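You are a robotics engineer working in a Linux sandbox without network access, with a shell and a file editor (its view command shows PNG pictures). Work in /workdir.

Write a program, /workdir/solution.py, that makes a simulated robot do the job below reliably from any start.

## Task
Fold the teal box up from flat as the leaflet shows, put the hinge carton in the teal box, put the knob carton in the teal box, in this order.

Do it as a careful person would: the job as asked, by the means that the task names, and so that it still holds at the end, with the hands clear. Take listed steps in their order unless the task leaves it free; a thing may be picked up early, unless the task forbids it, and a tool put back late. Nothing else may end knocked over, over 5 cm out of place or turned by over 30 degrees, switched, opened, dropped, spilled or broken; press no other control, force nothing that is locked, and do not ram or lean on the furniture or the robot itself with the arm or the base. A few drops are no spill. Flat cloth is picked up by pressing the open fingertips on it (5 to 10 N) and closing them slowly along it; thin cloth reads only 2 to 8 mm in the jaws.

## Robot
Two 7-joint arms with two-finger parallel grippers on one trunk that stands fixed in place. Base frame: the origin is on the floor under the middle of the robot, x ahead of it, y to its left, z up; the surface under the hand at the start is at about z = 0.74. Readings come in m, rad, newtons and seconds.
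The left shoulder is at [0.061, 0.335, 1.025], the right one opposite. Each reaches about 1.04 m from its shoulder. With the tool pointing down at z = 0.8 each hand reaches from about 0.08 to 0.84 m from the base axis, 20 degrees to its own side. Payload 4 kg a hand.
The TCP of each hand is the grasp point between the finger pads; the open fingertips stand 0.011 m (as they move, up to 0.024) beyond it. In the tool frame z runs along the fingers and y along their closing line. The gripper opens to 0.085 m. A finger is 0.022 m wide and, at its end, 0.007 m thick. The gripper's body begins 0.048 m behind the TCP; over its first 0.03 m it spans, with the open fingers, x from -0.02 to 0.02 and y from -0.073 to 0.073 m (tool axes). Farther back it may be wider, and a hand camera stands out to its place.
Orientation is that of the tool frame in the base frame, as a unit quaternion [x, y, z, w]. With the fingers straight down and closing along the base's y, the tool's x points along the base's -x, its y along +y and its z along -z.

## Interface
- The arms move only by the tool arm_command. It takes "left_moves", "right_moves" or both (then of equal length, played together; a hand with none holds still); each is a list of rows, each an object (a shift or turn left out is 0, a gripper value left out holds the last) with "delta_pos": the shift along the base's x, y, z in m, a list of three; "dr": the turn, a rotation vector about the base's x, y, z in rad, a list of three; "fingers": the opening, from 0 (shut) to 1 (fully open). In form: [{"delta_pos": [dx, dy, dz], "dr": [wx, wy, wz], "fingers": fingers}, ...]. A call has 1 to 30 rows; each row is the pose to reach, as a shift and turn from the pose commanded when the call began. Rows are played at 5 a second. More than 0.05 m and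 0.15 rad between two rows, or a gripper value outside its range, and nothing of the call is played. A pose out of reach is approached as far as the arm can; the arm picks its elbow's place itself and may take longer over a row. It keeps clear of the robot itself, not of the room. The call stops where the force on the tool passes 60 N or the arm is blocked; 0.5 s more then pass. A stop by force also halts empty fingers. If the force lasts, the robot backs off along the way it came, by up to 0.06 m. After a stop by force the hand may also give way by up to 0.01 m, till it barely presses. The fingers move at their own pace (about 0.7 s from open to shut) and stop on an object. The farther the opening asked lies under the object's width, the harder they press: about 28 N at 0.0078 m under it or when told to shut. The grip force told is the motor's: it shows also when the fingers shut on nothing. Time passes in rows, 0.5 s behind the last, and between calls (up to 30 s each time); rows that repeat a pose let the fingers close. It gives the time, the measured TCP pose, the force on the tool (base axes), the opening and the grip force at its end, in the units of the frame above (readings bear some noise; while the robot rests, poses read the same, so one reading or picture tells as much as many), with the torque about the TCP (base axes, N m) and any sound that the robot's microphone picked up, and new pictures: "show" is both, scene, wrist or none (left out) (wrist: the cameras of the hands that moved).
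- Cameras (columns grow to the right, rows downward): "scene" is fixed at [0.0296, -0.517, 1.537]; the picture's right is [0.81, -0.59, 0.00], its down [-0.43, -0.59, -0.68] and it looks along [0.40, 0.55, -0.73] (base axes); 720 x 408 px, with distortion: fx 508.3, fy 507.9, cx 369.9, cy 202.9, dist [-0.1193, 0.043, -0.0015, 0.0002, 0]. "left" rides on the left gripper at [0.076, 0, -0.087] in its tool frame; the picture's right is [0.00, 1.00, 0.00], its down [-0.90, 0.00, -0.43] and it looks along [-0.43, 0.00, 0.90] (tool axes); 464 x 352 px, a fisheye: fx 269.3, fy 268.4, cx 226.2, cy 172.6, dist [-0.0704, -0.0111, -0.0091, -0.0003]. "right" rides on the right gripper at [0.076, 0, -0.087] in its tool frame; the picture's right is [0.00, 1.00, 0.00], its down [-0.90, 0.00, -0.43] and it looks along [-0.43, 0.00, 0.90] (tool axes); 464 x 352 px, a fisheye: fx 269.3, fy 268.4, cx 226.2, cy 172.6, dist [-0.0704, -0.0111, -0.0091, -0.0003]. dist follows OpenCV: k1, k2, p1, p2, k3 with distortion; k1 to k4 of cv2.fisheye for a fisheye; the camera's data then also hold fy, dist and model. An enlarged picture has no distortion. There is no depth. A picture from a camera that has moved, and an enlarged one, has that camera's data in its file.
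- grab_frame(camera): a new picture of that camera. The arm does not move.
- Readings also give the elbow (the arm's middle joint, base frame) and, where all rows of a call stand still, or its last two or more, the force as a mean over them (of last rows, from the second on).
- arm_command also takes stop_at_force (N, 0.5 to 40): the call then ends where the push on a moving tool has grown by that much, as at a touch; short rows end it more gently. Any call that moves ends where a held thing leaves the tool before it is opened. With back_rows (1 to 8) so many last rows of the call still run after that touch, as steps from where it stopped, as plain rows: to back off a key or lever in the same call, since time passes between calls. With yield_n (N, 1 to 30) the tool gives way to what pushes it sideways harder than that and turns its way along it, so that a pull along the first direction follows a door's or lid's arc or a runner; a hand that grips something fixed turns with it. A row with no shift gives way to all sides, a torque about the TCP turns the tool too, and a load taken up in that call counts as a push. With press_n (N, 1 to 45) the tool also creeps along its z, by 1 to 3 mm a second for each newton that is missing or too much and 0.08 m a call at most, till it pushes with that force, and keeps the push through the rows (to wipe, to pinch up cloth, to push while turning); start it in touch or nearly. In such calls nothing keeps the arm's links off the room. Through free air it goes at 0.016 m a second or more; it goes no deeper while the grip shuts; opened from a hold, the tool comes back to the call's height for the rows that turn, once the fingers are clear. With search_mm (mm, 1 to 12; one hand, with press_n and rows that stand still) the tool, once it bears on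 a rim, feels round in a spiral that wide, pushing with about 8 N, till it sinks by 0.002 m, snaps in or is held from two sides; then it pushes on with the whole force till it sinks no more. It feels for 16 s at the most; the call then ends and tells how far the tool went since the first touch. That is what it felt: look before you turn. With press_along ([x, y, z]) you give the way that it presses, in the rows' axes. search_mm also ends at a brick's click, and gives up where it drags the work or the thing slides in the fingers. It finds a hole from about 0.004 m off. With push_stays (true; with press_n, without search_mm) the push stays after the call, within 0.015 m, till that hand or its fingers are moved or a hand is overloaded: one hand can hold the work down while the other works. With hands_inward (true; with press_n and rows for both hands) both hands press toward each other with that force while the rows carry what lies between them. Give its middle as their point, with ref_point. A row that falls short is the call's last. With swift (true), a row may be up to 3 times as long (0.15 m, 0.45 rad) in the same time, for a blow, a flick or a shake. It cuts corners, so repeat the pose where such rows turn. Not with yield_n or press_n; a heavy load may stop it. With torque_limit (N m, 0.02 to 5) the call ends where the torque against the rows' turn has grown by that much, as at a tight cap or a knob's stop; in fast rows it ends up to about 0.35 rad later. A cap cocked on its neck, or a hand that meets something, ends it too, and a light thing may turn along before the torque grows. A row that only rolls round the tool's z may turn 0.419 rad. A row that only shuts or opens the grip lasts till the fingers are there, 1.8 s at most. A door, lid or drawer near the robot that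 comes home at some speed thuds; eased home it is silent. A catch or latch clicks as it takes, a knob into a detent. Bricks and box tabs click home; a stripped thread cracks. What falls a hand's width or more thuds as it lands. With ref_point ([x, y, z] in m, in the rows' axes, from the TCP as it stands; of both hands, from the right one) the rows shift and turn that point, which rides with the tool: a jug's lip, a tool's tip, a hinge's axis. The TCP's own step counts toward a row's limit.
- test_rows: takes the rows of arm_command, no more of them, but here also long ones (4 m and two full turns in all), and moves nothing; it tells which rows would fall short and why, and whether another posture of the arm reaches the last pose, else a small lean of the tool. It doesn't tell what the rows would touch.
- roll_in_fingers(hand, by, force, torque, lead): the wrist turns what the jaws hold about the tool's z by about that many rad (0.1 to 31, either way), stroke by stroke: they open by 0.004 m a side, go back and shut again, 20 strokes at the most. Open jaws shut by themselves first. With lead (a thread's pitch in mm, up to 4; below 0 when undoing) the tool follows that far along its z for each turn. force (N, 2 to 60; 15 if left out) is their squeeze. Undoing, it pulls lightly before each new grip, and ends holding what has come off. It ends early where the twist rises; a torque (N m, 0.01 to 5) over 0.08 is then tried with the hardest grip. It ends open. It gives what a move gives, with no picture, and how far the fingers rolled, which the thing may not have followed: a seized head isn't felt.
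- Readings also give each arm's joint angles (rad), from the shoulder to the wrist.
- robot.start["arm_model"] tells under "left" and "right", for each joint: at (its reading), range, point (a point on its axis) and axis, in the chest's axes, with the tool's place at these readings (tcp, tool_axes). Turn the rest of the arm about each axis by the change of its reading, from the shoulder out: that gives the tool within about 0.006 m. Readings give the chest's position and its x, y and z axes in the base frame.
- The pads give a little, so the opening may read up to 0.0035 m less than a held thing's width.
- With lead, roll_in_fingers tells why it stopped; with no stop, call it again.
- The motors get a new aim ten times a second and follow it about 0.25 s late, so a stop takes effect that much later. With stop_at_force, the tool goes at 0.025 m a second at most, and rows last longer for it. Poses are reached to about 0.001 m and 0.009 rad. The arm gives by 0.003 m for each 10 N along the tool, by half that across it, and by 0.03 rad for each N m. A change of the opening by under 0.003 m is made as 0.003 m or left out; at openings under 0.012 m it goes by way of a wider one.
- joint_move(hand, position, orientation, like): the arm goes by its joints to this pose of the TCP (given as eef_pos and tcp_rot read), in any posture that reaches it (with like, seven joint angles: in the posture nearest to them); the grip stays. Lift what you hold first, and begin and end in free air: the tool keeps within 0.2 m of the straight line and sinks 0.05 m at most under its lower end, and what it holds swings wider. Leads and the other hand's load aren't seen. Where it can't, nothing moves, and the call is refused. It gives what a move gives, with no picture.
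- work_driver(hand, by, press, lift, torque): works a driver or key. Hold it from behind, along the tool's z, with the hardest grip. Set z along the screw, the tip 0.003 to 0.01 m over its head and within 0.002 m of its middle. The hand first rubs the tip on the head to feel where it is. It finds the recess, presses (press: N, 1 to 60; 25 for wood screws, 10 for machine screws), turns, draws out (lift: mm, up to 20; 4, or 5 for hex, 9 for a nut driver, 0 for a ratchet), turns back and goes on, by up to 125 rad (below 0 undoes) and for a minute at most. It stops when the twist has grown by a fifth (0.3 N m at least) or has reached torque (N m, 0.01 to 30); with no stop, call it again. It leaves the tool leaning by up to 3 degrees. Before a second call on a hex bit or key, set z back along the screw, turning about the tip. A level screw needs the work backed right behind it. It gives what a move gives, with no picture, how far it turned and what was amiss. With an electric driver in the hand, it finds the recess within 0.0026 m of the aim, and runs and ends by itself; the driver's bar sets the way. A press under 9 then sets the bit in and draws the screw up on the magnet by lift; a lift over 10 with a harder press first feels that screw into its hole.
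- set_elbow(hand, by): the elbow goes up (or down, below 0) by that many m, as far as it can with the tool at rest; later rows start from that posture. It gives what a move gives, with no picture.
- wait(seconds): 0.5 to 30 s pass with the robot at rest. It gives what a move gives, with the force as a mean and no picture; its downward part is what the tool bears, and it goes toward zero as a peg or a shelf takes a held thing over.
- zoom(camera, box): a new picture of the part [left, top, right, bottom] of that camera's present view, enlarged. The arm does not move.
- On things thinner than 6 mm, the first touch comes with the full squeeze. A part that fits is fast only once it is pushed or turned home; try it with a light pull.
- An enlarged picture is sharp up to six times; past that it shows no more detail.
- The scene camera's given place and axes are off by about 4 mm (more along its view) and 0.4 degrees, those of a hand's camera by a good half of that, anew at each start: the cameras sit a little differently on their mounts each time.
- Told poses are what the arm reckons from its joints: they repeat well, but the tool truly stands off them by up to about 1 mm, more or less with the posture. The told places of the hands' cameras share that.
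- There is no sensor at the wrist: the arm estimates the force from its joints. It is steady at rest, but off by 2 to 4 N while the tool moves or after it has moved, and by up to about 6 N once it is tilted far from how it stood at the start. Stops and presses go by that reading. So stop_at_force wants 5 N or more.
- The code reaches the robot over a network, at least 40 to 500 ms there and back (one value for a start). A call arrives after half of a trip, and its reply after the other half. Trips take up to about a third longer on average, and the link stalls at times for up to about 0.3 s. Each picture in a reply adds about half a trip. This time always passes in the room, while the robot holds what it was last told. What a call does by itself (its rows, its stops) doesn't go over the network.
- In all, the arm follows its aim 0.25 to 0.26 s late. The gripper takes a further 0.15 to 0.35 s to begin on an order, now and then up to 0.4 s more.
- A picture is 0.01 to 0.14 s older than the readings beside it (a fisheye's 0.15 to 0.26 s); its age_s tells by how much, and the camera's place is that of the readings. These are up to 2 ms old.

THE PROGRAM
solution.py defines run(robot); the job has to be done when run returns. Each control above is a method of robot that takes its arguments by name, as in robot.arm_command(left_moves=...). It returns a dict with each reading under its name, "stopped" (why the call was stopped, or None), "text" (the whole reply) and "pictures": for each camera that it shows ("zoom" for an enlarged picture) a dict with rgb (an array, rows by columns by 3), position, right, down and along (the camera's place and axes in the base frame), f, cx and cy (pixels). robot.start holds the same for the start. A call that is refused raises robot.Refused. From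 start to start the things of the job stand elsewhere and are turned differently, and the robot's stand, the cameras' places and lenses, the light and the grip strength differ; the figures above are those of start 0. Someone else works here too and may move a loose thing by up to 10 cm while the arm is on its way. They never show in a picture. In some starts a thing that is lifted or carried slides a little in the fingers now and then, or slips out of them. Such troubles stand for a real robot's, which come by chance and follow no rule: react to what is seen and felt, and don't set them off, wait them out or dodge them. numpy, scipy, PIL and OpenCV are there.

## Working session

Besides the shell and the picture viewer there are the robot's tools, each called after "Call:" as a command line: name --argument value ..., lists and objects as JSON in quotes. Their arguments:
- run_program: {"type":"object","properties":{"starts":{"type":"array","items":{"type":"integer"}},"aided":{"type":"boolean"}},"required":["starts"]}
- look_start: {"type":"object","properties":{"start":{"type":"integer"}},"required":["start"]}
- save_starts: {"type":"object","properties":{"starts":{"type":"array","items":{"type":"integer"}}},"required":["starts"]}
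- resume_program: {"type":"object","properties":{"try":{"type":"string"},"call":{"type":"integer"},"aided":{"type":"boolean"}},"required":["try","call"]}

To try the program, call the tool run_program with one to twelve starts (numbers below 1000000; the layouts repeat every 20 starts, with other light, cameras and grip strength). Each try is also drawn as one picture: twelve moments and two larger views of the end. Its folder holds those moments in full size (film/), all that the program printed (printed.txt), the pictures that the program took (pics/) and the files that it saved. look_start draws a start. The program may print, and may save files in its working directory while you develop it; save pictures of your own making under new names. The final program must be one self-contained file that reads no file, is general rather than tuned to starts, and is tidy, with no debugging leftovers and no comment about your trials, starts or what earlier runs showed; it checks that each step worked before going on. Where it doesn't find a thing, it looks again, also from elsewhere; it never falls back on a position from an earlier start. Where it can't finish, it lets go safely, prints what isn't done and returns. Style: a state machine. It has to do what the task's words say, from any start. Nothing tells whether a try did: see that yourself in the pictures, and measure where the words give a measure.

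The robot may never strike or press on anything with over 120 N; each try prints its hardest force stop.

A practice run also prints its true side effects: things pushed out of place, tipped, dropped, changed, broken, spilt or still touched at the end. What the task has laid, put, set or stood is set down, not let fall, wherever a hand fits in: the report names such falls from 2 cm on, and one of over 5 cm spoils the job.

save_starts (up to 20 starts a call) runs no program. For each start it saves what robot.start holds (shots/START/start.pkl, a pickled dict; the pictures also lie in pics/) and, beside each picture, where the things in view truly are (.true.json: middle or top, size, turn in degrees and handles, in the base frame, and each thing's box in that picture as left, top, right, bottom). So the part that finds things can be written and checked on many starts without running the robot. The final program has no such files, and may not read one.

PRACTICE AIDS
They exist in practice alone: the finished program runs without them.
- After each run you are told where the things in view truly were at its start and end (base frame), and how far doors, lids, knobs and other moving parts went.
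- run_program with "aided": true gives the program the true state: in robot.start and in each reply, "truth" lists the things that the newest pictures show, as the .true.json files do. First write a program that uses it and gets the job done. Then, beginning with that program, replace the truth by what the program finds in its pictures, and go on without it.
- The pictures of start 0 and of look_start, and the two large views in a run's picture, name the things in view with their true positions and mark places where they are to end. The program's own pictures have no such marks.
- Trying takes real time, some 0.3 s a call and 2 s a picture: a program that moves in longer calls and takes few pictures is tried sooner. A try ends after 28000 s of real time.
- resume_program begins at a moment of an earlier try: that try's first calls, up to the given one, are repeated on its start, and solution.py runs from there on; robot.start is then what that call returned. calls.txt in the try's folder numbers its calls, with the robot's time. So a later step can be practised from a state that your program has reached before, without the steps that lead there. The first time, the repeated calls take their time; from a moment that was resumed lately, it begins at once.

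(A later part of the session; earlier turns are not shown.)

```bash
cd /workdir && ls && wc -l src/*.py && cat src/core.py
```

```text
my
pics
runs
shots
solution.py
src
start0
   86 src/carry.py
  267 src/core.py
   88 src/dev.py
  310 src/fold.py
  205 src/job.py
  132 src/model.py
   74 src/picture.py
  191 src/sight.py
 1353 total
"""Folds the teal box up from its flat blank and puts the hinge carton, then the knob carton, in it.

After every step both hands park above the box, a model of the box is fitted to their cameras' pictures,
and the state machine takes the first step of the leaflet that the fitted crease angles show as not done.
Lengths are in m, angles in degrees and forces in N.
"""
import collections
import enum
import itertools
import math
import re
from dataclasses import dataclass, replace
from functools import cached_property

import cv2
import numpy as np
from scipy import ndimage
from scipy.spatial.transform import Rotation

HANDS = ("left", "right")
SIDE = {"left": 1, "right": -1}
OTHER = {"left": "right", "right": "left"}
UP = np.array([0.0, 0.0, 1.0])
AHEAD = np.array([1.0, 0.0, 0.0])
TABLE = 0.74

FULL_GAP = 0.085
APPROACH = 0.1            # height from which a hand comes down on its work
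PARK_HEIGHT = 0.22
GIVE = 0.00045            # how far an arm yields to a newton
USUAL_POSTURE = np.radians([0, 20, -30, 100, 10, 60])

CARD = 0.003
HALF_LENGTH = 0.108       # middle of the base to an end wall's crease
HALF_WIDTH = 0.0665       # middle of the base to a long wall's crease
WALL = 0.0635             # crease to upper edge of a wall
EAR_CREASE = 0.105        # middle of a long wall to an ear's crease
MID_CREASE = 0.175        # middle of the flat blank to the wall top, between an outer and an inner wall
INNER_WALL = 0.065

WALL_LIFTED = 9           # angles from which a crease counts as done
WALL_RAISED = 62
EAR_FOLDED = 58
END_LIFTED = 14


class Setback(Exception):
    """A step did not go as planned; the state machine backs off and looks again."""


def vec(*values):
    return np.array(values, float)


def unit(v):
    return np.asarray(v, float) / np.linalg.norm(v)


def sin(degrees):
    return math.sin(math.radians(degrees))


def cos(degrees):
    return math.cos(math.radians(degrees))


def tan(degrees):
    return math.tan(math.radians(degrees))


def tool_axes(along, camera_side):
    """Tool frame with the fingers pointing `along` and the hand camera toward `camera_side`."""
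    z = unit(along)
    x = unit(camera_side - z * (camera_side @ z))
    return np.column_stack([x, np.cross(z, x), z])


def finger_reach(gap):
    """How far the fingertips stand beyond the TCP at this opening."""
    link = 0.05715
    return 0.0240 + math.sqrt(link ** 2 - (gap / 2 - 0.0052) ** 2) - 0.9958 * link


@dataclass(frozen=True)
class Pose:
    position: np.ndarray
    axes: np.ndarray
    gap: float

    def shifted(self, shift):
        return replace(self, position=self.position + shift)

    def with_gap(self, gap):
        return replace(self, gap=gap)

    def tip(self, offset=np.zeros(3)):
        return self.position + self.axes[:, 2] * finger_reach(self.gap) + offset


def tip_pose(point, axes, gap, offset=np.zeros(3)):
    """The pose that puts the fingertips' middle, plus `offset`, on `point`."""
    return Pose(point - offset - axes[:, 2] * finger_reach(gap), axes, gap)


def hand_blocks(gap):
    """Lower and upper corners, in the tool frame, of blocks that enclose the gripper, the wrist and the camera."""
    tip, pad, body = finger_reach(gap), gap / 2, 0.063 + 0.12 * gap
    blocks = [(-0.020, 0.020, -body, body, -0.095, -0.045), (-0.038, 0.038, -0.045, 0.045, -0.140, -0.068),
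              (-0.046, 0.046, -0.046, 0.046, -0.330, -0.130), (0.030, 0.108, -0.017, 0.017, -0.122, -0.080),
              (0.040, 0.083, -0.046, 0.046, -0.175, -0.135), (-0.062, -0.030, -0.020, 0.020, -0.130, -0.085)]
    for side in (1, -1):
        blocks += [(-0.011, 0.011, side * pad, side * (pad + 0.016), tip - 0.045, tip),
                   (-0.014, 0.014, side * pad, side * (pad + 0.030), tip - 0.056, tip - 0.038),
                   (-0.014, 0.014, side * pad, side * (0.055 + 0.45 * pad), tip - 0.068, tip - 0.050)]
    blocks = np.reshape(blocks, (-1, 3, 2))
    return blocks.min(axis=2), blocks.max(axis=2)


def clearance(first, second):
    """The least distance between two hands at these poses."""
    grid = np.array(list(itertools.product((0, 0.5, 1), np.linspace(0, 1, 4), np.linspace(0, 1, 4))))
    least = np.inf
    for one, other in ((first, second), (second, first)):
        low, high = hand_blocks(one.gap)
        points = (low[:, None] + (high - low)[:, None] * grid).reshape(-1, 3) @ one.axes.T + one.position
        points = ((points - other.position) @ other.axes)[:, None]
        low, high = hand_blocks(other.gap)
        outside = np.maximum(low - points, points - high)
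        least = min(least, (np.linalg.norm(outside.clip(min=0), axis=2) + outside.max(axis=2).clip(max=0)).min())
    return least


class Arms:
    """Moves the hands through absolute poses and keeps track of what they were last told."""

    ROWS_PER_CALL = 24

    def __init__(self, robot):
        self.robot = robot
        self.readings = dict(robot.start)
        self.aim = {hand: self.pose(hand) for hand in HANDS}
        self.model = robot.start["arm_model"]
        self.clicks = 0

    def pose(self, hand):
        return Pose(np.array(self.readings[hand + "_eef_pos"]),
                    Rotation.from_quat(self.readings[hand + "_tcp_rot"]).as_matrix(),
                    min(FULL_GAP, max(0.0, self.readings[hand + "_opening"])))

    def force(self, hand):
        return np.array(self.readings[hand + "_contact_force"])

    def lag(self, hand):
        """How far the hand is held off its aim by what it pushes against."""
        return self.pose(hand).position - self.aim[hand].position

    def reach_margin(self, hand, pose):
        """How far the wrist stays from where the elbow would be fully bent or straight."""
        model = self.model[hand]
        shoulder, elbow, wrist = (np.array(model["point"][joint]) for joint in (1, 3, 5))
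        upper, fore = np.linalg.norm(elbow - shoulder), np.linalg.norm(wrist - elbow)
        bent = math.sqrt(upper ** 2 + fore ** 2 + 2 * upper * fore * math.cos(model["range"][3][1]))
        shoulder = self.readings["chest position"] + shoulder @ np.array(self.readings["chest axes"])
        span = np.linalg.norm(pose.position - pose.axes[:, 2] * np.linalg.norm(model["tcp"] - wrist) - shoulder)
        return min(span - bent, upper + fore - span)

    def easiest(self, options, plan):
        """The first option that leaves both hands room in all poses of its plan, or else the roomiest."""
        best, most = None, -np.inf
        for option in options:
            poses = plan(option)
            room = min(self.reach_margin(hand, pose.shifted(UP * lift))
                       for hand in poses for pose in poses[hand] for lift in (0, APPROACH)) / 0.025
            if room > most and len(poses) == 2:
                room = min(room, *(clearance(left, right) / 0.015 for left in poses["left"] for right in poses["right"]))
            if room >= 1:
                return option
            if room > most:
                best, most = option, room
        return best

    def move(self, step=0.04, turn=0.13, touch=None, carrying=False, **paths):
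        """Plays a list of poses for each named hand; tells whether a touch of `touch` N ended it."""
        rows = {hand: self._subdivide(hand, path, step, turn) for hand, path in paths.items()}
        count = max(len(path) for path in rows.values())
        for path in rows.values():
            path += [path[-1]] * (count - len(path))
        for first in range(0, count, self.ROWS_PER_CALL):
            part = {hand: path[first:first + self.ROWS_PER_CALL] for hand, path in rows.items()}
            arguments = {hand + "_moves": self._rows(hand, path) for hand, path in part.items()}
            if touch:
                arguments["stop_at_force"] = touch
            reply = self.robot.arm_command(**arguments)
            self.readings.update(reply)
            self.clicks += reply["text"].count("click")
            stop = reply["stopped"] or ("a pose was out of reach" if "out of reach" in reply["text"] else None)
            for hand, path in part.items():
                self.aim[hand] = self.pose(hand).with_gap(path[-1].gap) if stop else path[-1]
            if not stop:
                continue
            if "left the tool" in stop and not carrying:
                played = first + int(re.search(r"row (\d+)", reply["text"]).group(1)) - 1
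                return self.move(step, turn, touch, **{hand: path[played:] for hand, path in rows.items()})
            if touch and reply["stopped"] and "left the tool" not in stop:
                return True
            raise Setback(stop)
        return False

    def take_turns(self, goals):
        """Takes the hands to their goals one after the other, in the order that keeps them farther apart."""
        rows = {hand: self._subdivide(hand, [goal], 0.02, 0.13) for hand, goal in goals.items()}

        def room(first):
            return min([clearance(pose, self.aim[OTHER[first]]) for pose in rows[first]]
                       + [clearance(pose, goals[first]) for pose in rows.get(OTHER[first], ())])

        for hand in sorted(goals, key=room, reverse=True):
            self.move(**{hand: [goals[hand]]})

    def swing_to(self, hand, pose):
        """Takes the hand to `pose` by the arm's joints, in its usual posture and through free air."""
        reply = self.robot.joint_move(hand=hand, position=pose.position.tolist(), like=[*USUAL_POSTURE.tolist(), 0.0],
                                      orientation=Rotation.from_matrix(pose.axes).as_quat().tolist())
        self.readings.update(reply)
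        self.aim[hand] = pose.with_gap(self.aim[hand].gap)

    def settle_posture(self, hand):
        """Brings an arm whose elbow or wrist has wandered back to its usual posture."""
        joints = np.array(self.readings[hand + "_joint angles"])
        if np.abs(joints[:6] - USUAL_POSTURE)[::2].max() > math.radians(50) or joints[1] < 0:
            self.swing_to(hand, self.aim[hand])

    def _subdivide(self, hand, path, step, turn):
        rows, last = [], self.aim[hand]
        for pose in path:
            shift = pose.position - last.position
            spin = Rotation.from_matrix(pose.axes @ last.axes.T).as_rotvec()
            count = max(1, math.ceil(np.linalg.norm(shift) / step), math.ceil(np.linalg.norm(spin) / turn))
            for part in np.arange(1, count + 1) / count:
                rows.append(Pose(last.position + shift * part,
                                 Rotation.from_rotvec(spin * part).as_matrix() @ last.axes, pose.gap))
            last = pose
        return rows

    def _rows(self, hand, path):
        aim = self.aim[hand]
        return [{"delta_pos": (pose.position - aim.position).tolist(),
                 "dr": Rotation.from_matrix(pose.axes @ aim.axes.T).as_rotvec().tolist(),
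                 "fingers": float(np.clip(pose.gap / FULL_GAP, 0.0, 1.0))} for pose in path]


class Frame:
    """Axes on the box: u along it to the robot's left, v across it toward the robot, w up from the table."""

    def __init__(self, origin, yaw):
        u = vec(cos(yaw), sin(yaw), 0)
        self.origin = np.array(origin, float)
        self.axes = np.column_stack([u, np.cross(UP, u), UP])

    def point(self, u, v, w):
        return self.origin + self.axes @ vec(u, v, w)

    def way(self, u, v, w):
        return self.axes @ vec(u, v, w)

    def local(self, point):
        return (point - self.origin) @ self.axes
```

```bash
cd /workdir && cat src/fold.py
```

```text
def hand_axes(box, hand, lean=0.0, tilt=0.0, swing=-90.0):
    """Fingers down, the wrist leaning to the hand's own side and tilting toward the robot.

    The camera points at the other hand for swing 0, toward the robot for 90 and away from it for -90.
    """
    own = SIDE[hand]
    return tool_axes(box.way(-own * tan(lean), -tan(tilt), -1), box.way(-own * cos(swing), sin(swing), 0))


def park_pose(box, hand, swing=-90.0):
    return tip_pose(box.point(SIDE[hand] * 0.17, 0.0, PARK_HEIGHT), hand_axes(box, hand, swing=swing), 0.0)


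def turned(arms, box, hand, axes):
    """The path that swings the upright hand round to the heading of `axes`, by the way that keeps its wrist off its stop."""
    aim = arms.aim[hand]
    halfway = [hand_axes(box, hand, swing=0)] if aim.axes[:, 0] @ axes[:, 0] < -0.3 else []
    return [replace(aim, axes=step) for step in halfway + [tool_axes(-UP, axes[:, 0])]]


def park(arms, box, hands=HANDS):
    """Lifts the hands clear of the box and takes each to its own side."""
    eased = {hand: arms.aim[hand].shifted(arms.lag(hand)) for hand in hands}
    arms.move(**{hand: [pose, pose, pose.shifted(UP * max(0.0, APPROACH - box.local(pose.tip())[2]))] for hand, pose in eased.items()})
    arms.take_turns({hand: Pose(park_pose(box, hand).position, tool_axes(-UP, arms.aim[hand].axes[:, 0]), 0.0) for hand in hands})
    arms.move(**{hand: turned(arms, box, hand, park_pose(box, hand).axes) for hand in hands})
    for hand in hands:
        arms.settle_posture(hand)


def approach(arms, box, hand, pose, height=APPROACH):
    """Turns the parked hand, then brings it down on `pose` from above."""
    arms.move(**{hand: turned(arms, box, hand, pose.axes) + [pose.shifted(UP * height), pose]})


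def hold_pose(box, hand, u, v, lean, tilt=0.0, swing=-90.0):
    """Shut fingers standing on the base."""
    axes = hand_axes(box, hand, lean, tilt, swing)
    heel = -0.005 * axes[:, 1] * np.clip(axes[2, 1] * 10, -1, 1) - 0.008 * axes[:, 0] * np.clip(axes[2, 0] * 10, -1, 1)
    return tip_pose(box.point(u, v, CARD), axes, 0.0, heel)


def hold_down(arms, eyes, box, hand, contact, force):
    """Pins the box to the table with a straight push of `force`."""
    arms.move(**{hand: turned(arms, box, hand, contact.axes) + [contact.shifted(UP * APPROACH)]})
    if arms.move(touch=12, **{hand: [contact.shifted(UP * 0.01)]}):
        raise Setback("something is in the holding hand's way")
    wanted = arms.force(hand) + UP * force
    arms.move(step=0.005, **{hand: [contact.shifted(-UP * force * GIVE)] * 2})
    for _ in range(3):
        excess = arms.force(hand) - wanted
        if np.linalg.norm(excess) < 4:
            break
        arms.move(**{hand: [arms.aim[hand].shifted(np.clip(excess * GIVE, -0.005, 0.005))]})
    if eyes.locate(box, OTHER[hand]).offset(box) > 0.008:
        raise Setback("the box has moved")


def pad_pose(point, outward, axes, gap):
    """The pose that puts the sharp tip edge of the outer finger's pad on `point`."""
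    heel = -0.011 * axes[:, 0] * np.clip(axes[2, 0] * 10, -1, 1)
    return tip_pose(point, axes, gap, axes[:, 1] * np.sign(axes[:, 1] @ outward) * gap / 2 + heel)


def bite(arms, hand, hinge, outward, length, axes, push, top):
    """Presses a pad against a flat panel's free edge and swings the panel up about `hinge`."""
    def on_arc(angle, depth, height=0.0):
        return pad_pose(hinge + outward * (length * cos(angle) - depth) + UP * (length * sin(angle) + height), outward, axes, 0.06)

    arms.move(**{hand: [on_arc(0, 0.01, 0.012)]})
    arms.move(step=0.005, **{hand: [on_arc(0, 0.01, 0.001)] * 2})
    table = arms.pose(hand).position[2] - CARD
    arms.move(step=0.01, **{hand: [on_arc(0, 0.01, 0.008), on_arc(0, -0.007, 0.008)]})
    free = arms.force(hand)
    floor = -0.002
    for _ in range(3):
        arms.move(step=0.005, **{hand: [on_arc(0, -0.007, floor)] * 2})
        sunk = table - arms.pose(hand).position[2]      # where the card lies at the table's edge, nothing bears the finger
        print('sunk %.1f lag %.1f' % (sunk * 1000, arms.lag(hand)[2] * 1000))
        if sunk < 0.0005:
            break
        floor += sunk + 0.0008
    floor += max(0.0, arms.lag(hand)[2] - 0.0005)
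    depth = 0.001 * push
    arms.move(step=0.005, **{hand: [on_arc(0, -0.007, floor), on_arc(0, depth, floor), on_arc(2, depth, floor + 0.0005)]})
    floor += 0.0005
    for _ in range(4):
        missing = push - (arms.force(hand) - free) @ outward
        if missing < 1.5:
            break
        if missing > 0.8 * push:
            raise Setback("the finger missed the card's edge")
        extra = min(0.001 * missing, 0.005)
        depth += extra
        brace = arms.aim[OTHER[hand]].shifted((outward - UP * 0.3) * extra)
        arms.move(step=0.005, **{hand: [on_arc(2, depth, floor)], OTHER[hand]: [brace]})
    arms.move(**{hand: [on_arc(a, depth, floor) for a in np.arange(top, 2, -4)[::-1]]})
    arms.move(step=0.01, **{hand: [on_arc(top, -0.015)]})


def holder_poses(box, hand, side, farther=0.0):
    """Ways to stand on the base between raised walls, toward `side` of its middle, best first."""
    return [hold_pose(box, hand, SIDE[hand] * (u + farther), side * (0.02 + farther / 4), lean, side * tilt)
            for u, lean in ((0.03, 12), (0.04, 3), (0.05, -6)) for tilt in (8, 0, 15, -10, -20)]


def lift_wall(arms, eyes, box, side):
    """Lifts the edge of a flat long wall off the table, far enough for a finger to get under it."""
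    outward = box.way(0, side, 0)
    hinge = box.point(0, side * HALF_WIDTH, 0)

    def plan(option):
        (lean, holder_lean, holder_tilt), hand = option
        holder = OTHER[hand]
        return {hand: [pad_pose(hinge + outward * (WALL + 0.008), outward, hand_axes(box, hand, lean, side * 6, 0), 0.06)],
                holder: [hold_pose(box, holder, SIDE[holder] * 0.02, -side * 0.03, holder_lean, -side * holder_tilt)]}

    stances = ((0, 22, 25), (6, 22, 25), (0, 15, 20), (6, 15, 20), (12, 15, 20), (12, 8, 15))
    option = arms.easiest(itertools.product(stances, HANDS), plan)
    hand, holder = option[1], OTHER[option[1]]
    (start,), (contact,) = plan(option).values()
    above = start.shifted(UP * 0.1)
    arms.move(**{hand: turned(arms, box, hand, start.axes) + [above.shifted(box.way(SIDE[hand] * 0.08, 0, 0.05)), above]})
    hold_down(arms, eyes, box, holder, contact, 38)
    arms.move(**{holder: [arms.aim[holder].shifted(outward * 0.005)]})
    bite(arms, hand, hinge, outward, WALL, start.axes, 18.0, 38)
    park(arms, box)


def raise_wall(arms, eyes, box, side):
    """Bends a lifted long wall far over the base and holds it there a while, so that it springs back to upright."""
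    def on_arc(hand, angle, radius=0.053):
        axes = hand_axes(box, hand, 10, swing=-side * 90)
        corner = box.point(SIDE[hand] * 0.04, side * (HALF_WIDTH + radius * cos(angle)), CARD / 2 + radius * sin(angle))
        return tip_pose(corner, axes, 0.0, axes[:, 0] * 0.011)

    def plan(option):
        lean, hand = option
        return {hand: [on_arc(hand, 5, 0.07)], OTHER[hand]: [hold_pose(box, OTHER[hand], -SIDE[hand] * 0.048, -side * 0.02, lean)]}

    hands = HANDS if side > 0 else ["right" if box.axes[0, 0] > 0 else "left"]
    option = arms.easiest(itertools.product((18, 12), hands), plan)
    hand, holder = option[1], OTHER[option[1]]
    (start,), (contact,) = plan(option).values()
    arms.move(**{hand: turned(arms, box, hand, start.axes)})
    hold_down(arms, eyes, box, holder, contact, 30)
    approach(arms, box, hand, start)
    arms.move(**{hand: [on_arc(hand, a) for a in range(10, 149, 6)]})
    arms.robot.wait(seconds=8)
    arms.move(**{hand: [on_arc(hand, a) for a in range(140, 59, -10)]})
    park(arms, box)


def fold_ear(arms, eyes, box, hand, side):
    """Sweeps an ear inward with shut fingers.

    Till its other ear props it, a wall tips in under a high push and the ear digs into the floor,
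    so the fingers then begin slanted and low.
    """
    own, holder = SIDE[hand], OTHER[hand]
    propped = box.ear(holder, side) > EAR_FOLDED
    rise, inward = box.wall_axes(side)
    along = box.way(own, 0, 0)
    hinge = box.point(own * EAR_CREASE, side * HALF_WIDTH, CARD / 2)
    swing = -90 if side > 0 else 65 if propped else 90

    def on_arc(angle, stance, slant):
        low = 0.0 if propped else np.interp(angle, (25, 70), (1, 0))
        axes = hand_axes(box, hand, *(vec(*stance) * (1 - low) + vec(*slant) * vec(1, side) * low), swing)
        face = inward * cos(angle) - along * sin(angle)
        spot = hinge + rise * (0.028 - 0.012 * low) + (along * cos(angle) + inward * sin(angle)) * (0.042 + 0.006 * low)
        return tip_pose(spot - face * 0.013, axes, 0.0)

    def plan(option):
        stance, contact = option
        outside = on_arc(0, *stance).shifted(box.way(0, side * (0.022 + 0.04 * max(0.0, cos(box.wall(side)))), 0))
        return {hand: [outside, on_arc(100, *stance), on_arc(158, *stance)], holder: [contact]}

    stances = itertools.product(((0, 0), (0, 8), (0, -8), (-6, 0), (-6, -8), (0, -15), (-6, -15)), ((20, 4), (15, 12), (8, 20)))
    stance, contact = arms.easiest(itertools.product(stances, holder_poses(box, holder, -side, 0.025 * (side < 0))), plan)
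    outside = plan((stance, contact))[hand][0]
    arms.move(**{hand: turned(arms, box, hand, outside.axes)})
    hold_down(arms, eyes, box, holder, contact, 35)
    approach(arms, box, hand, outside)
    arms.move(**{hand: [on_arc(a, *stance) for a in np.arange(158, -10, -10)[::-1]]})
    arms.move(**{hand: [on_arc(a, *stance) for a in np.arange(70, 158, 15)[::-1]] + [on_arc(70, *stance).shifted(along * 0.015)]})
    park(arms, box)


@dataclass(frozen=True)
class End:
    """The poses of a hand that works on its own end of the box, toward `side` of the middle."""
    box: Frame
    hand: str
    side: int
    tilt: float
    holder: Pose

    @staticmethod
    def choose(arms, box, hand):
        def plan(end):
            return {hand: [end.finger(0.258, 0.01, 0.0, v=0.0), end.finger(0.11, 0.1, 0.075, 15), end.finger(0.064, 0.066, 0.048, 15),
                           end.finger(0.066, 0.055, 0.045, 10)], OTHER[hand]: [end.holder]}

        side = max((1, -1), key=lambda side: arms.reach_margin(hand, End(box, hand, side, 0, None).pinch(0.1, 0.014, 0.01)))
        tilts = (0, 10, 18, 25, 32) if side > 0 else (10, 18, 0)
        return arms.easiest((End(box, hand, side, tilt, contact) for tilt in tilts for contact in holder_poses(box, OTHER[hand], -side)), plan)

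    @property
    def outward(self):
        return self.box.way(SIDE[self.hand], 0, 0)

    def axes(self, lean, tilt):
        return hand_axes(self.box, self.hand, lean, -self.side * tilt)

    def finger(self, u, w, gap, lean=0.0, v=0.025):
        """The pose that puts the lowest point of the inner finger's pad at (u, w)."""
        point = self.box.point(SIDE[self.hand] * u, self.side * v, w)
        return pad_pose(point, -self.outward, self.axes(lean, self.tilt), gap)

    def behind(self, angle):
        """The open hand, with the outer finger's pad against the top of an outer wall that is raised by `angle`."""
        point = self.box.point(SIDE[self.hand] * (HALF_LENGTH + WALL * cos(angle)), self.side * 0.025, WALL * sin(angle) - 0.012)
        return pad_pose(point, self.outward, self.axes(22, self.tilt), FULL_GAP)

    def pinch(self, u, w, gap):
        """As `finger`, but tilted so far that the palm can come down on the wall's top."""
        return replace(self, tilt=40).finger(u, w, gap, v=0.017)


def lift_end(arms, eyes, box, hand):
    """Lifts the edge of a flat inner wall off the table, far enough for a finger to get under it."""
    end = End.choose(arms, box, hand)
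    axes = end.axes(6, end.tilt)
    hold_down(arms, eyes, box, OTHER[hand], end.holder, 38)
    arms.move(**{hand: [pad_pose(box.point(SIDE[hand] * 0.248, 0, 0.1), end.outward, axes, 0.06)]})
    bite(arms, hand, box.point(SIDE[hand] * MID_CREASE, 0, 0), end.outward, INNER_WALL, axes, 13, 64)
    park(arms, box)


def square_walls(arms, box, hand):
    """Presses on the top edges of the two ears at this hand's end, which stands the long walls upright."""
    def on_ears(w, lean):
        return tip_pose(box.point(SIDE[hand] * 0.107, 0, w), hand_axes(box, hand, lean, swing=0), 0.07)

    lean = arms.easiest((8, 0, -8), lambda lean: {hand: [on_ears(0.06, lean)]})
    approach(arms, box, hand, on_ears(0.08, lean), 0.04)
    arms.move(step=0.005, **{hand: [on_ears(0.05, lean)] * 2})


def press_home(arms, end):
    """With the doubled wall lightly pinched, the palm presses its top till the tabs click into their slots."""
    hand = end.hand
    arms.clicks = 0
    for gap in (0.009, 0.006, 0.003, 0.007, 0.009):
        arms.move(**{hand: [end.pinch(0.1045 - gap / 2, 0.019, gap)] * 6})
        arms.move(step=0.003, **{hand: [end.pinch(0.1045 - gap / 2, -0.006, gap)] * 4})
        missing = 42 - arms.force(hand)[2]
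        if 3 < missing < 27:
            arms.move(step=0.003, **{hand: [arms.aim[hand].shifted(-UP * missing * GIVE)] * 4})
        spy.ang('press gap %g F %.0f %.0f' % (gap, 42 - missing, arms.force(hand)[2]))
        arms.move(step=0.01, **{hand: [arms.aim[hand].shifted(arms.lag(hand))] * 2})
        if arms.clicks:
            return True
    return False


def straddle(arms, end):
    """Stands the outer wall up, and gets one finger behind it and the other on top of the inner wall."""
    hand = end.hand
    raised, rolled = end.box.end(hand)
    if rolled < 70:
        arms.move(**{hand: [end.finger(0.258, w, 0.0, v=0.0) for w in (0.1, 0.01, 0.01)]})
        arms.move(step=0.005, **{hand: [end.finger(u, w, 0.0, v=0.0) for u, w in ((0.241, 0.01), (0.229, 0.024), (0.216, 0.032))]})
        arms.move(**{hand: [end.finger(0.115 + 0.102 * cos(a), 0.102 * sin(a), 0.0, v=0.025 * (a - 20) / 70) for a in range(20, 95, 5)]})
        over = [end.finger(0.11, 0.102, gap, gap * 200) for gap in (0.015, 0.03, 0.045, 0.06, 0.075)]
        over += [end.finger(0.088, 0.097, 0.075, 15), end.finger(0.07, 0.08, 0.075, 15)]
    else:
        over = [end.behind(angle) for angle in np.linspace(raised, 90, 8)]
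        outside = over[0].shifted(end.outward * 0.012)
        arms.move(**{hand: [outside.shifted(UP * APPROACH), outside]})
    arms.move(step=0.01, **{hand: over + [end.finger(0.066, 0.072, 0.06, 15), end.finger(0.064, 0.066, 0.048, 15),
                                          end.finger(0.066, 0.055, 0.045, 10)]})


def roll_end(arms, eyes, box, hand):
    """Raises an end wall, rolls its inner wall down over the ears and latches it."""
    end, helper = End.choose(arms, box, hand), OTHER[hand]
    hold_down(arms, eyes, box, helper, end.holder, 30)
    straddle(arms, end)
    park(arms, box, (helper,))
    if not box.latched(helper):
        square_walls(arms, box, helper)
    down = [end.pinch(*place) for place in ((0.066, 0.053, 0.045), (0.072, 0.041, 0.038), (0.08, 0.033, 0.03), (0.088, 0.029, 0.02),
                                            (0.095, 0.027, 0.011), (0.1, 0.025, 0.007))]
    arms.move(step=0.003, turn=0.08, **{hand: down})
    arms.move(**{hand: [end.pinch(0.1045, 0.023, 0.0)] * 15})
    caught = arms.pose(hand).gap > 2.6 * CARD
    print('pinch', arms.pose(hand).gap)
    if not box.latched(helper):
        park(arms, box, (helper,))
    if caught and press_home(arms, end):
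        arms.move(**{hand: [arms.aim[hand].with_gap(0.04)] * 4})
        arms.move(step=0.02, **{hand: [arms.aim[hand].shifted(UP * 0.03)]})
        arms.move(**{hand: [end.finger(0.085, 0.1, 0.04)]})
    else:
        arms.move(step=0.01, **{hand: down[::-1] + [end.behind(angle) for angle in (90, 75, 60, 45)]})
    park(arms, box)
```

```bash
cd /workdir && cat src/job.py src/carry.py src/model.py
```

```text
class State(enum.Enum):
    FIND_BOX = "find the teal box"
    CALIBRATE = "calibrate the hand cameras"
    INSPECT = "inspect the box"
    MAKE_ROOM = "move a carton out of the way"
    LIFT_WALL = "lift a long wall"
    RAISE_WALL = "raise a long wall"
    FOLD_EAR = "fold an ear in"
    LIFT_END = "lift an end wall"
    ROLL_END = "roll an end wall and latch it"
    FETCH = "pick a carton up"
    PACK = "put the carton in the box"
    RECOVER = "back off"
    GIVE_UP = "let go"
    END = "end"


MOST_TRIES = collections.defaultdict(lambda: 5, {State.FIND_BOX: 8, State.INSPECT: 100, State.PACK: 12, State.RECOVER: 25})
LOOKOUTS = ((0.45, 0.2), (0.3, 0.42), (0.55, 0.42))


class Job:
    """The state machine. Each state is the method of its name, which returns the next state with its arguments."""

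    def __init__(self, robot):
        self.arms = Arms(robot)
        self.eyes = Eyes(self.arms)
        self.troubles = (Setback, robot.Refused)
        self.box = None
        self.load = None          # the hand that holds a carton, and that carton as it was picked up
        self.inside = {}          # the cartons last seen in the box, by kind

    def run(self):
        tries = collections.Counter()
        step = (State.FIND_BOX,)
        while step[0] is not State.END:
            tries[step] += 1
            state, *arguments = step if tries[step] <= MOST_TRIES[step[0]] else (State.GIVE_UP, step[0])
            try:
                step = getattr(self, state.name.lower())(*arguments)
            except self.troubles as trouble:
                print(f"Could not {state.value}: {trouble}")
                step = (State.END if state is State.GIVE_UP else State.RECOVER,)

    def survey(self):
        """Pictures from all cameras: first from where the hands are, then from other places high over the table."""
        yield self.eyes.take("scene", *HANDS)
        for x, y in LOOKOUTS:
            self.arms.move(**{hand: [tip_pose(vec(x, SIDE[hand] * y, TABLE + 0.3), tool_axes(-UP, AHEAD), 0.0)] for hand in HANDS})
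            yield self.eyes.take("scene", *HANDS)

    def find_box(self):
        for hand in HANDS:
            if self.arms.aim[hand].axes[:, 0] @ AHEAD < 0:
                self.arms.swing_to(hand, replace(self.arms.aim[hand], axes=tool_axes(-UP, AHEAD)))
        for pictures in self.survey():
            box = search_box(pictures, self.box.values[3:] if self.box else FLAT)
            if box:
                self.box = box
                park(self.arms, box)
                return (State.INSPECT,)
        raise Setback("it shows in no picture")

    def calibrate(self):
        first = self.eyes.take(*HANDS)
        self.arms.move(**{hand: [replace(self.arms.aim[hand], axes=hand_axes(self.box, hand, swing=30))] for hand in HANDS})
        pictures = dict(zip(HANDS, zip(first, self.eyes.take(*HANDS))))
        park(self.arms, self.box)
        mounts = fit_mounts(pictures, self.box)
        if max(np.abs(mount[:3]).max() for mount in mounts.values()) > 0.012:
            raise Setback("the two looks at the blank disagree")
        self.eyes.mounts = mounts
        return (State.INSPECT,)

    def inspect(self):
        pictures = self.eyes.take(*HANDS)
        views = [box_view(picture, self.box) for picture in pictures]
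        box = fit_box(views, self.box)
        if misfit(views, box) > (0.03 if self.eyes.mounts else 0.08):
            return (State.FIND_BOX,)
        self.box = box
        if max(np.linalg.norm(park_pose(box, hand).position - self.arms.aim[hand].position) for hand in HANDS) > 0.03:
            park(self.arms, box)
            return (State.INSPECT,)
        if not self.eyes.mounts:
            return (State.CALIBRATE,)
        cartons = [carton for carton in (find_carton(pictures, kind) for kind in CARTONS) if carton]
        self.inside = {carton.kind: carton for carton in cartons if box.contains(carton)}
        fold = self.next_fold()
        if fold:
            return next(((State.MAKE_ROOM, carton.kind) for carton in cartons if hinders(box, carton)), fold)
        for kind in CARTONS:
            if kind not in self.inside:
                return State.FETCH, kind
        print("The box is folded and both cartons are in it.")
        return (State.END,)

    def next_fold(self):
        """The first step of the leaflet that the box still lacks, or None."""
        box = self.box
        for side in (-1, 1):
            if box.wall(side) < WALL_RAISED:
                return State.LIFT_WALL if box.wall(side) < WALL_LIFTED else State.RAISE_WALL, side
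        farther = "left" if box.axes[0, 0] > 0 else "right"
        for hand, side in ((OTHER[farther], -1), (farther, -1), (farther, 1), (OTHER[farther], 1)):
            if box.ear(hand, side) < EAR_FOLDED and box.end(hand)[0] < 30:
                return State.FOLD_EAR, hand, side
        for hand in HANDS:
            if not box.latched(hand):
                return State.LIFT_END if box.end(hand).sum() < END_LIFTED else State.ROLL_END, hand
        return None

    def lift_wall(self, side):
        lift_wall(self.arms, self.eyes, self.box, side)
        return (State.INSPECT,)

    def raise_wall(self, side):
        raise_wall(self.arms, self.eyes, self.box, side)
        return (State.INSPECT,)

    def fold_ear(self, hand, side):
        fold_ear(self.arms, self.eyes, self.box, hand, side)
        return (State.INSPECT,)

    def lift_end(self, hand):
        lift_end(self.arms, self.eyes, self.box, hand)
        return (State.INSPECT,)

    def roll_end(self, hand):
        roll_end(self.arms, self.eyes, self.box, hand)
        return (State.INSPECT,)

    def take_up(self, kind):
        """Finds the carton and grips it with the hand on its side."""
        carton = next(filter(None, (find_carton(pictures, kind) for pictures in self.survey())), None)
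        if carton is None:
            raise Setback(f"the {kind.name} shows in no picture")
        park(self.arms, self.box)
        hand = "left" if self.box.local(carton.origin)[0] > 0 else "right"
        self.load = hand, pick(self.arms, self.eyes, self.box, hand, carton)

    def put_down(self, pose):
        hand, carton = self.load
        set_down(self.arms, hand, carton, pose)
        self.load = None
        park(self.arms, self.box)

    def make_room(self, kind):
        self.take_up(kind)
        hand, carton = self.load
        aside = self.arms.aim[hand].shifted(way_aside(self.box, carton))
        carry(self.arms, self.box, hand, aside, 0.015)
        self.put_down(aside)
        return (State.INSPECT,)

    def fetch(self, kind):
        self.take_up(kind)
        return (State.PACK,)

    def pack(self):
        hand, carton = self.load
        packed = [other for other in self.inside.values() if other.kind != carton.kind]
        for _ in range(3):
            carry(self.arms, self.box, hand, place_in(self.box, hand, carton, packed), WALL + 0.025)
            expected, self.box = self.box, self.eyes.locate(self.box, OTHER[hand])
            if self.box.offset(expected) < 0.008:
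                self.put_down(place_in(expected, hand, carton, packed))
                return (State.INSPECT,)
        raise Setback("the box keeps moving")

    def recover(self):
        if self.load and holds(self.arms, *self.load):
            if self.next_fold() is None:
                return (State.PACK,)
            self.put_back()
        self.load = None
        if self.box is None:
            return (State.FIND_BOX,)
        for hand in HANDS:
            if 0.002 < self.arms.pose(hand).gap < 0.03:
                self.arms.move(**{hand: [self.arms.pose(hand).with_gap(0.04)] * 4})
        park(self.arms, self.box)
        return (State.INSPECT,)

    def put_back(self):
        """Sets the held carton down where it was picked up."""
        hand, carton = self.load
        pose = grasp_pose(carton, vec(0.5, -SIDE[hand] * 0.87, 0), carton.width - SQUEEZE)
        carry(self.arms, self.box, hand, pose, WALL + 0.025)
        self.put_down(pose)

    def give_up(self, failed):
        left = ["fold the teal box"] if self.box is None or self.next_fold() else []
        left += [f"put the {kind.name} in the box" for kind in CARTONS if kind not in self.inside]
        print(f"Gave up trying to {failed.value}. Not done: {', '.join(left) or 'a last check'}.")
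        if self.load and holds(self.arms, *self.load):
            self.put_back()
        self.recover()
        return (State.END,)


def run(robot):
    Job(robot).run()


GRIP_DEPTH = 0.015        # how far the fingertips reach down a carton's sides
SQUEEZE = 0.004           # how far under a carton's width the jaws are told to close
WORK_ZONES = ((0.285, 0.045), (0.17, 0.125), (0.07, 0.175))     # half length and width of where the fingers go in folding


def grasp_pose(carton, heading, gap, above=0.0):
    """The fingers across the carton's width, with the hand's camera as nearly toward `heading` as that allows."""
    along = carton.axes[:, 0] * math.copysign(1, carton.axes[:, 0] @ heading)
    return tip_pose(carton.point(0, 0, carton.height - GRIP_DEPTH + above), tool_axes(-UP, along), gap)


def holds(arms, hand, carton):
    return abs(arms.pose(hand).gap - carton.width) < 0.7 * SQUEEZE and arms.aim[hand].gap < carton.width


def pick(arms, eyes, box, hand, carton):
    """Closes in on the carton look by look and grips it; returns the carton as last seen."""
    heading = vec(0.5, -SIDE[hand] * 0.87, 0)
    for above in (0.12, 0.06, 0.06, 0.06, 0.06):
        hover = grasp_pose(carton, heading, FULL_GAP, above + (WALL if box.contains(carton) else 0.0))
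        arms.move(**{hand: turned(arms, box, hand, hover.axes) + [hover]})
        expected, carton = carton, find_carton(eyes.take(hand), carton.kind)
        if carton is None:
            raise Setback(f"the {expected.kind.name} is out of sight")
        heading = hover.axes[:, 0]
        if above < 0.1 and np.linalg.norm(carton.origin - expected.origin) < 0.01:
            break
    grasp = grasp_pose(carton, heading, min(FULL_GAP, carton.width + 0.024))
    arms.move(**{hand: [replace(grasp, position=np.append(grasp.position[:2], hover.position[2]))] * 2})
    if arms.move(touch=8, **{hand: [grasp]}):
        raise Setback("a finger met something on its way down")
    arms.move(**{hand: [grasp_pose(carton, heading, carton.width - SQUEEZE)] * 5})
    if not holds(arms, hand, carton):
        release(arms, hand, carton)
        raise Setback(f"the fingers do not hold the {carton.kind.name}")
    return carton


def carry(arms, box, hand, pose, height):
    """Lifts the held carton and takes it to `height` above `pose`."""
    above = pose.shifted(UP * height)
    arms.move(carrying=True, step=0.02, **{hand: [arms.aim[hand].shifted(UP * max(0.0, above.position[2] - arms.aim[hand].position[2]))]})
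    arms.move(carrying=True, step=0.025, **{hand: turned(arms, box, hand, above.axes) + [above]})


def set_down(arms, hand, carton, pose):
    """Lowers the held carton till it stands, which it should at about `pose`, and lets go."""
    for _ in range(3):
        stands = arms.move(touch=6, carrying=True, **{hand: [pose.shifted(-UP * 0.012)]})
        if arms.pose(hand).position[2] < pose.position[2] + GRIP_DEPTH:
            break
    else:
        stands = False
    if not stands:
        raise Setback(f"the {carton.kind.name} did not come to stand where it should")
    release(arms, hand, carton)


def release(arms, hand, carton):
    opened = arms.aim[hand].with_gap(max(arms.pose(hand).gap, carton.width) + 0.008)
    arms.move(**{hand: [opened] * 4})
    arms.move(step=0.02, **{hand: [opened.shifted(UP * 0.09)]})


def hinders(box, carton, margin=0.0):
    """Whether the carton lies where the fingers have to go in folding."""
    outline = np.abs(box.local(polygon(*carton.corners()))[:, :2])
    return any((outline < np.add(zone, margin)).all(axis=1).any() for zone in WORK_ZONES)


def way_aside(box, carton):
    """A short shift that takes the carton out of the fingers' way, and not toward the table's edges."""
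    def cost(shift):
        spot = carton.origin + shift
        return np.linalg.norm(shift) + 0.7 * np.linalg.norm(spot - box.origin) + 0.5 * abs(spot[0] - box.origin[0])

    shifts = (vec(cos(way), sin(way), 0) * length for way in range(0, 360, 15) for length in np.arange(0.01, 0.3, 0.01))
    return min((shift for shift in shifts if not hinders(box, carton.shifted(shift), 0.012)), key=cost)


def place_in(box, hand, carton, packed):
    """The pose that stands the held carton across the box, in the half that those already `packed` leave free."""
    half = -np.sign(box.local(packed[0].origin)[0]) if packed else SIDE[hand]
    return tip_pose(box.point(half * 0.04, 0, CARD + carton.height - GRIP_DEPTH), hand_axes(box, hand), carton.width - SQUEEZE)


def polygon(*corners):
    """An outline with its sides cut into short pieces, so that they can bend in a picture."""
    corners = np.array(corners, float)
    return np.vstack([np.linspace(a, b, math.ceil(np.linalg.norm(b - a) / 0.025), endpoint=False)
                      for a, b in zip(corners, np.roll(corners, -1, axis=0))])


def flap(length, root, tip):
    """Outline (away from the crease, along it) of a panel with these half widths at its crease and at its free edge."""
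    return polygon((0, -root), (length, -tip), (length, tip), (0, root))


def cut_edge(*corners):
    """The strip between a panel's two faces along these corners of its outline."""
    return polygon(*[(*corner, CARD / 2) for corner in corners], *[(*corner, -CARD / 2) for corner in corners[::-1]])


BASE_PANEL = flap(2 * HALF_LENGTH, HALF_WIDTH, HALF_WIDTH)
SLOT = flap(0.0035, 0.013, 0.013) - (0.00175, 0)
WALL_PANEL = flap(0.0625, EAR_CREASE, EAR_CREASE)
WALL_EDGE = cut_edge((0.0625, -EAR_CREASE), (0.0625, EAR_CREASE))
EAR_CORNERS = ((0, 0.061), (0.035, 0.0585), (0.0605, 0.0465), (0.0605, 0.002))
EAR_PANEL = polygon((0, 0.002), *EAR_CORNERS)
EAR_EDGE = cut_edge(*EAR_CORNERS[:3])
END_PANELS = (flap(WALL, HALF_WIDTH, HALF_WIDTH), flap(0.0068, 0.063, 0.063), flap(0.0605, 0.063, 0.06))
FLAT = (0,) * 10


class Box(Frame):
    """The box as last seen: x, y and yaw, then how far each crease is folded, in m and degrees."""

    WALLS = {-1: 3, 1: 4}
    EARS = {("left", -1): 5, ("left", 1): 6, ("right", -1): 7, ("right", 1): 8}
    ENDS = {"left": [9, 10], "right": [11, 12]}

    def __init__(self, values):
        super().__init__((values[0], values[1], TABLE), values[2])
        self.values = values

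    def wall(self, side):
        return self.values[self.WALLS[side]]

    def ear(self, hand, side):
        return self.values[self.EARS[hand, side]]

    def end(self, hand):
        """How far the outer wall at this hand's end is raised, and how far the inner wall is rolled over it."""
        return self.values[self.ENDS[hand]]

    def latched(self, hand):
        raised, rolled = self.end(hand)
        return raised > 80 and rolled > 160

    def offset(self, other):
        """How far the corners of the base are, at most, from those of `other`."""
        return max(np.linalg.norm(self.point(u, v, 0) - other.point(u, v, 0))
                   for u in (-HALF_LENGTH, HALF_LENGTH) for v in (-HALF_WIDTH, HALF_WIDTH))

    def contains(self, carton):
        """Whether the carton lies within the walls, lower than their tops."""
        return bool((np.abs(self.local(carton.corners())) < (HALF_LENGTH, HALF_WIDTH + CARD, 0.045)).all())

    def wall_axes(self, side):
        """The ways up a long wall and square to it, inward."""
        angle = self.wall(side)
        return self.way(0, side * cos(angle), sin(angle)), self.way(0, -side * sin(angle), cos(angle))

    def panels(self):
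        """Each panel's crease, its axes (away from the crease, along it, square to the card), outline and cut edge."""
        u, v, _ = self.axes.T
        for side in self.WALLS:
            crease, (rise, inward) = self.point(0, side * HALF_WIDTH, CARD / 2), self.wall_axes(side)
            yield crease, (rise, u, inward), WALL_PANEL, WALL_EDGE
            for hand in HANDS:
                along, angle = SIDE[hand] * u, self.ear(hand, side)
                axes = along * cos(angle) + inward * sin(angle), rise, inward * cos(angle) - along * sin(angle)
                yield crease + along * EAR_CREASE, axes, EAR_PANEL, EAR_EDGE
        for hand in HANDS:
            along, crease = SIDE[hand] * u, self.point(SIDE[hand] * HALF_LENGTH, 0, CARD / 2)
            raised, rolled = self.end(hand)
            for angle, outline in zip((raised, raised + rolled / 2, raised + rolled), END_PANELS):
                away = along * cos(angle) + UP * sin(angle)
                yield crease, (away, v, UP * cos(angle) - along * sin(angle)), outline, None
                crease = crease + away * outline[:, 0].max()

    def shapes(self, eye):
        """Outlines to paint one over the other as seen from `eye`, each with whether it is teal."""
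        flat = self.axes.T[:2]
        layers = [(0.0, [(self.point(-HALF_LENGTH, 0, CARD) + BASE_PANEL @ flat, True)]
                   + [(self.point(u, v, CARD) + SLOT @ flat, False) for u in (-0.1, 0.1) for v in (-0.036, 0.036)])]
        for crease, axes, outline, edge in self.panels():
            axes = np.array(axes)
            middle, near = crease + outline @ axes[:2], axes[2] * math.copysign(CARD / 2, axes[2] @ (eye - crease))
            rim = [] if edge is None else [(crease + edge @ axes, False)]
            layers.append((middle[:, 2].max(), [(middle - near, True), *rim, (middle + near, True)]))
        return [shape for _, shapes in sorted(layers, key=lambda layer: layer[0]) for shape in shapes]


@dataclass(frozen=True)
class CartonKind:
    name: str
    colour: str
    size: tuple

    def stances(self):
        """Length, width and height when it lies flat, on its side or on its end."""
        length, width, height = self.size
        return (length, width, height), (length, height, width), (width, height, length)


CARTONS = (CartonKind("hinge carton", "orange", (0.095, 0.052, 0.028)), CartonKind("knob carton", "yellow", (0.08, 0.045, 0.028)))


class Carton(Frame):
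    """A carton as last seen: x, y and z of the middle of its underside, and the yaw of its length."""

    def __init__(self, kind, size, values):
        super().__init__(values[:3], values[3])
        self.kind, self.size, self.values = kind, size, values
        self.length, self.width, self.height = size

    def corners(self, w=0.0):
        return np.array([self.point(u * self.length / 2, v * self.width / 2, w) for u, v in ((1, 1), (-1, 1), (-1, -1), (1, -1))])

    def shapes(self, eye):
        low, high = self.corners(), self.corners(self.height)
        return [(polygon(*face), True) for face in [high] + [(low[i - 1], low[i], high[i], high[i - 1]) for i in range(4)]]

    def shifted(self, shift):
        return Carton(self.kind, self.size, self.values + np.append(shift, 0))
```

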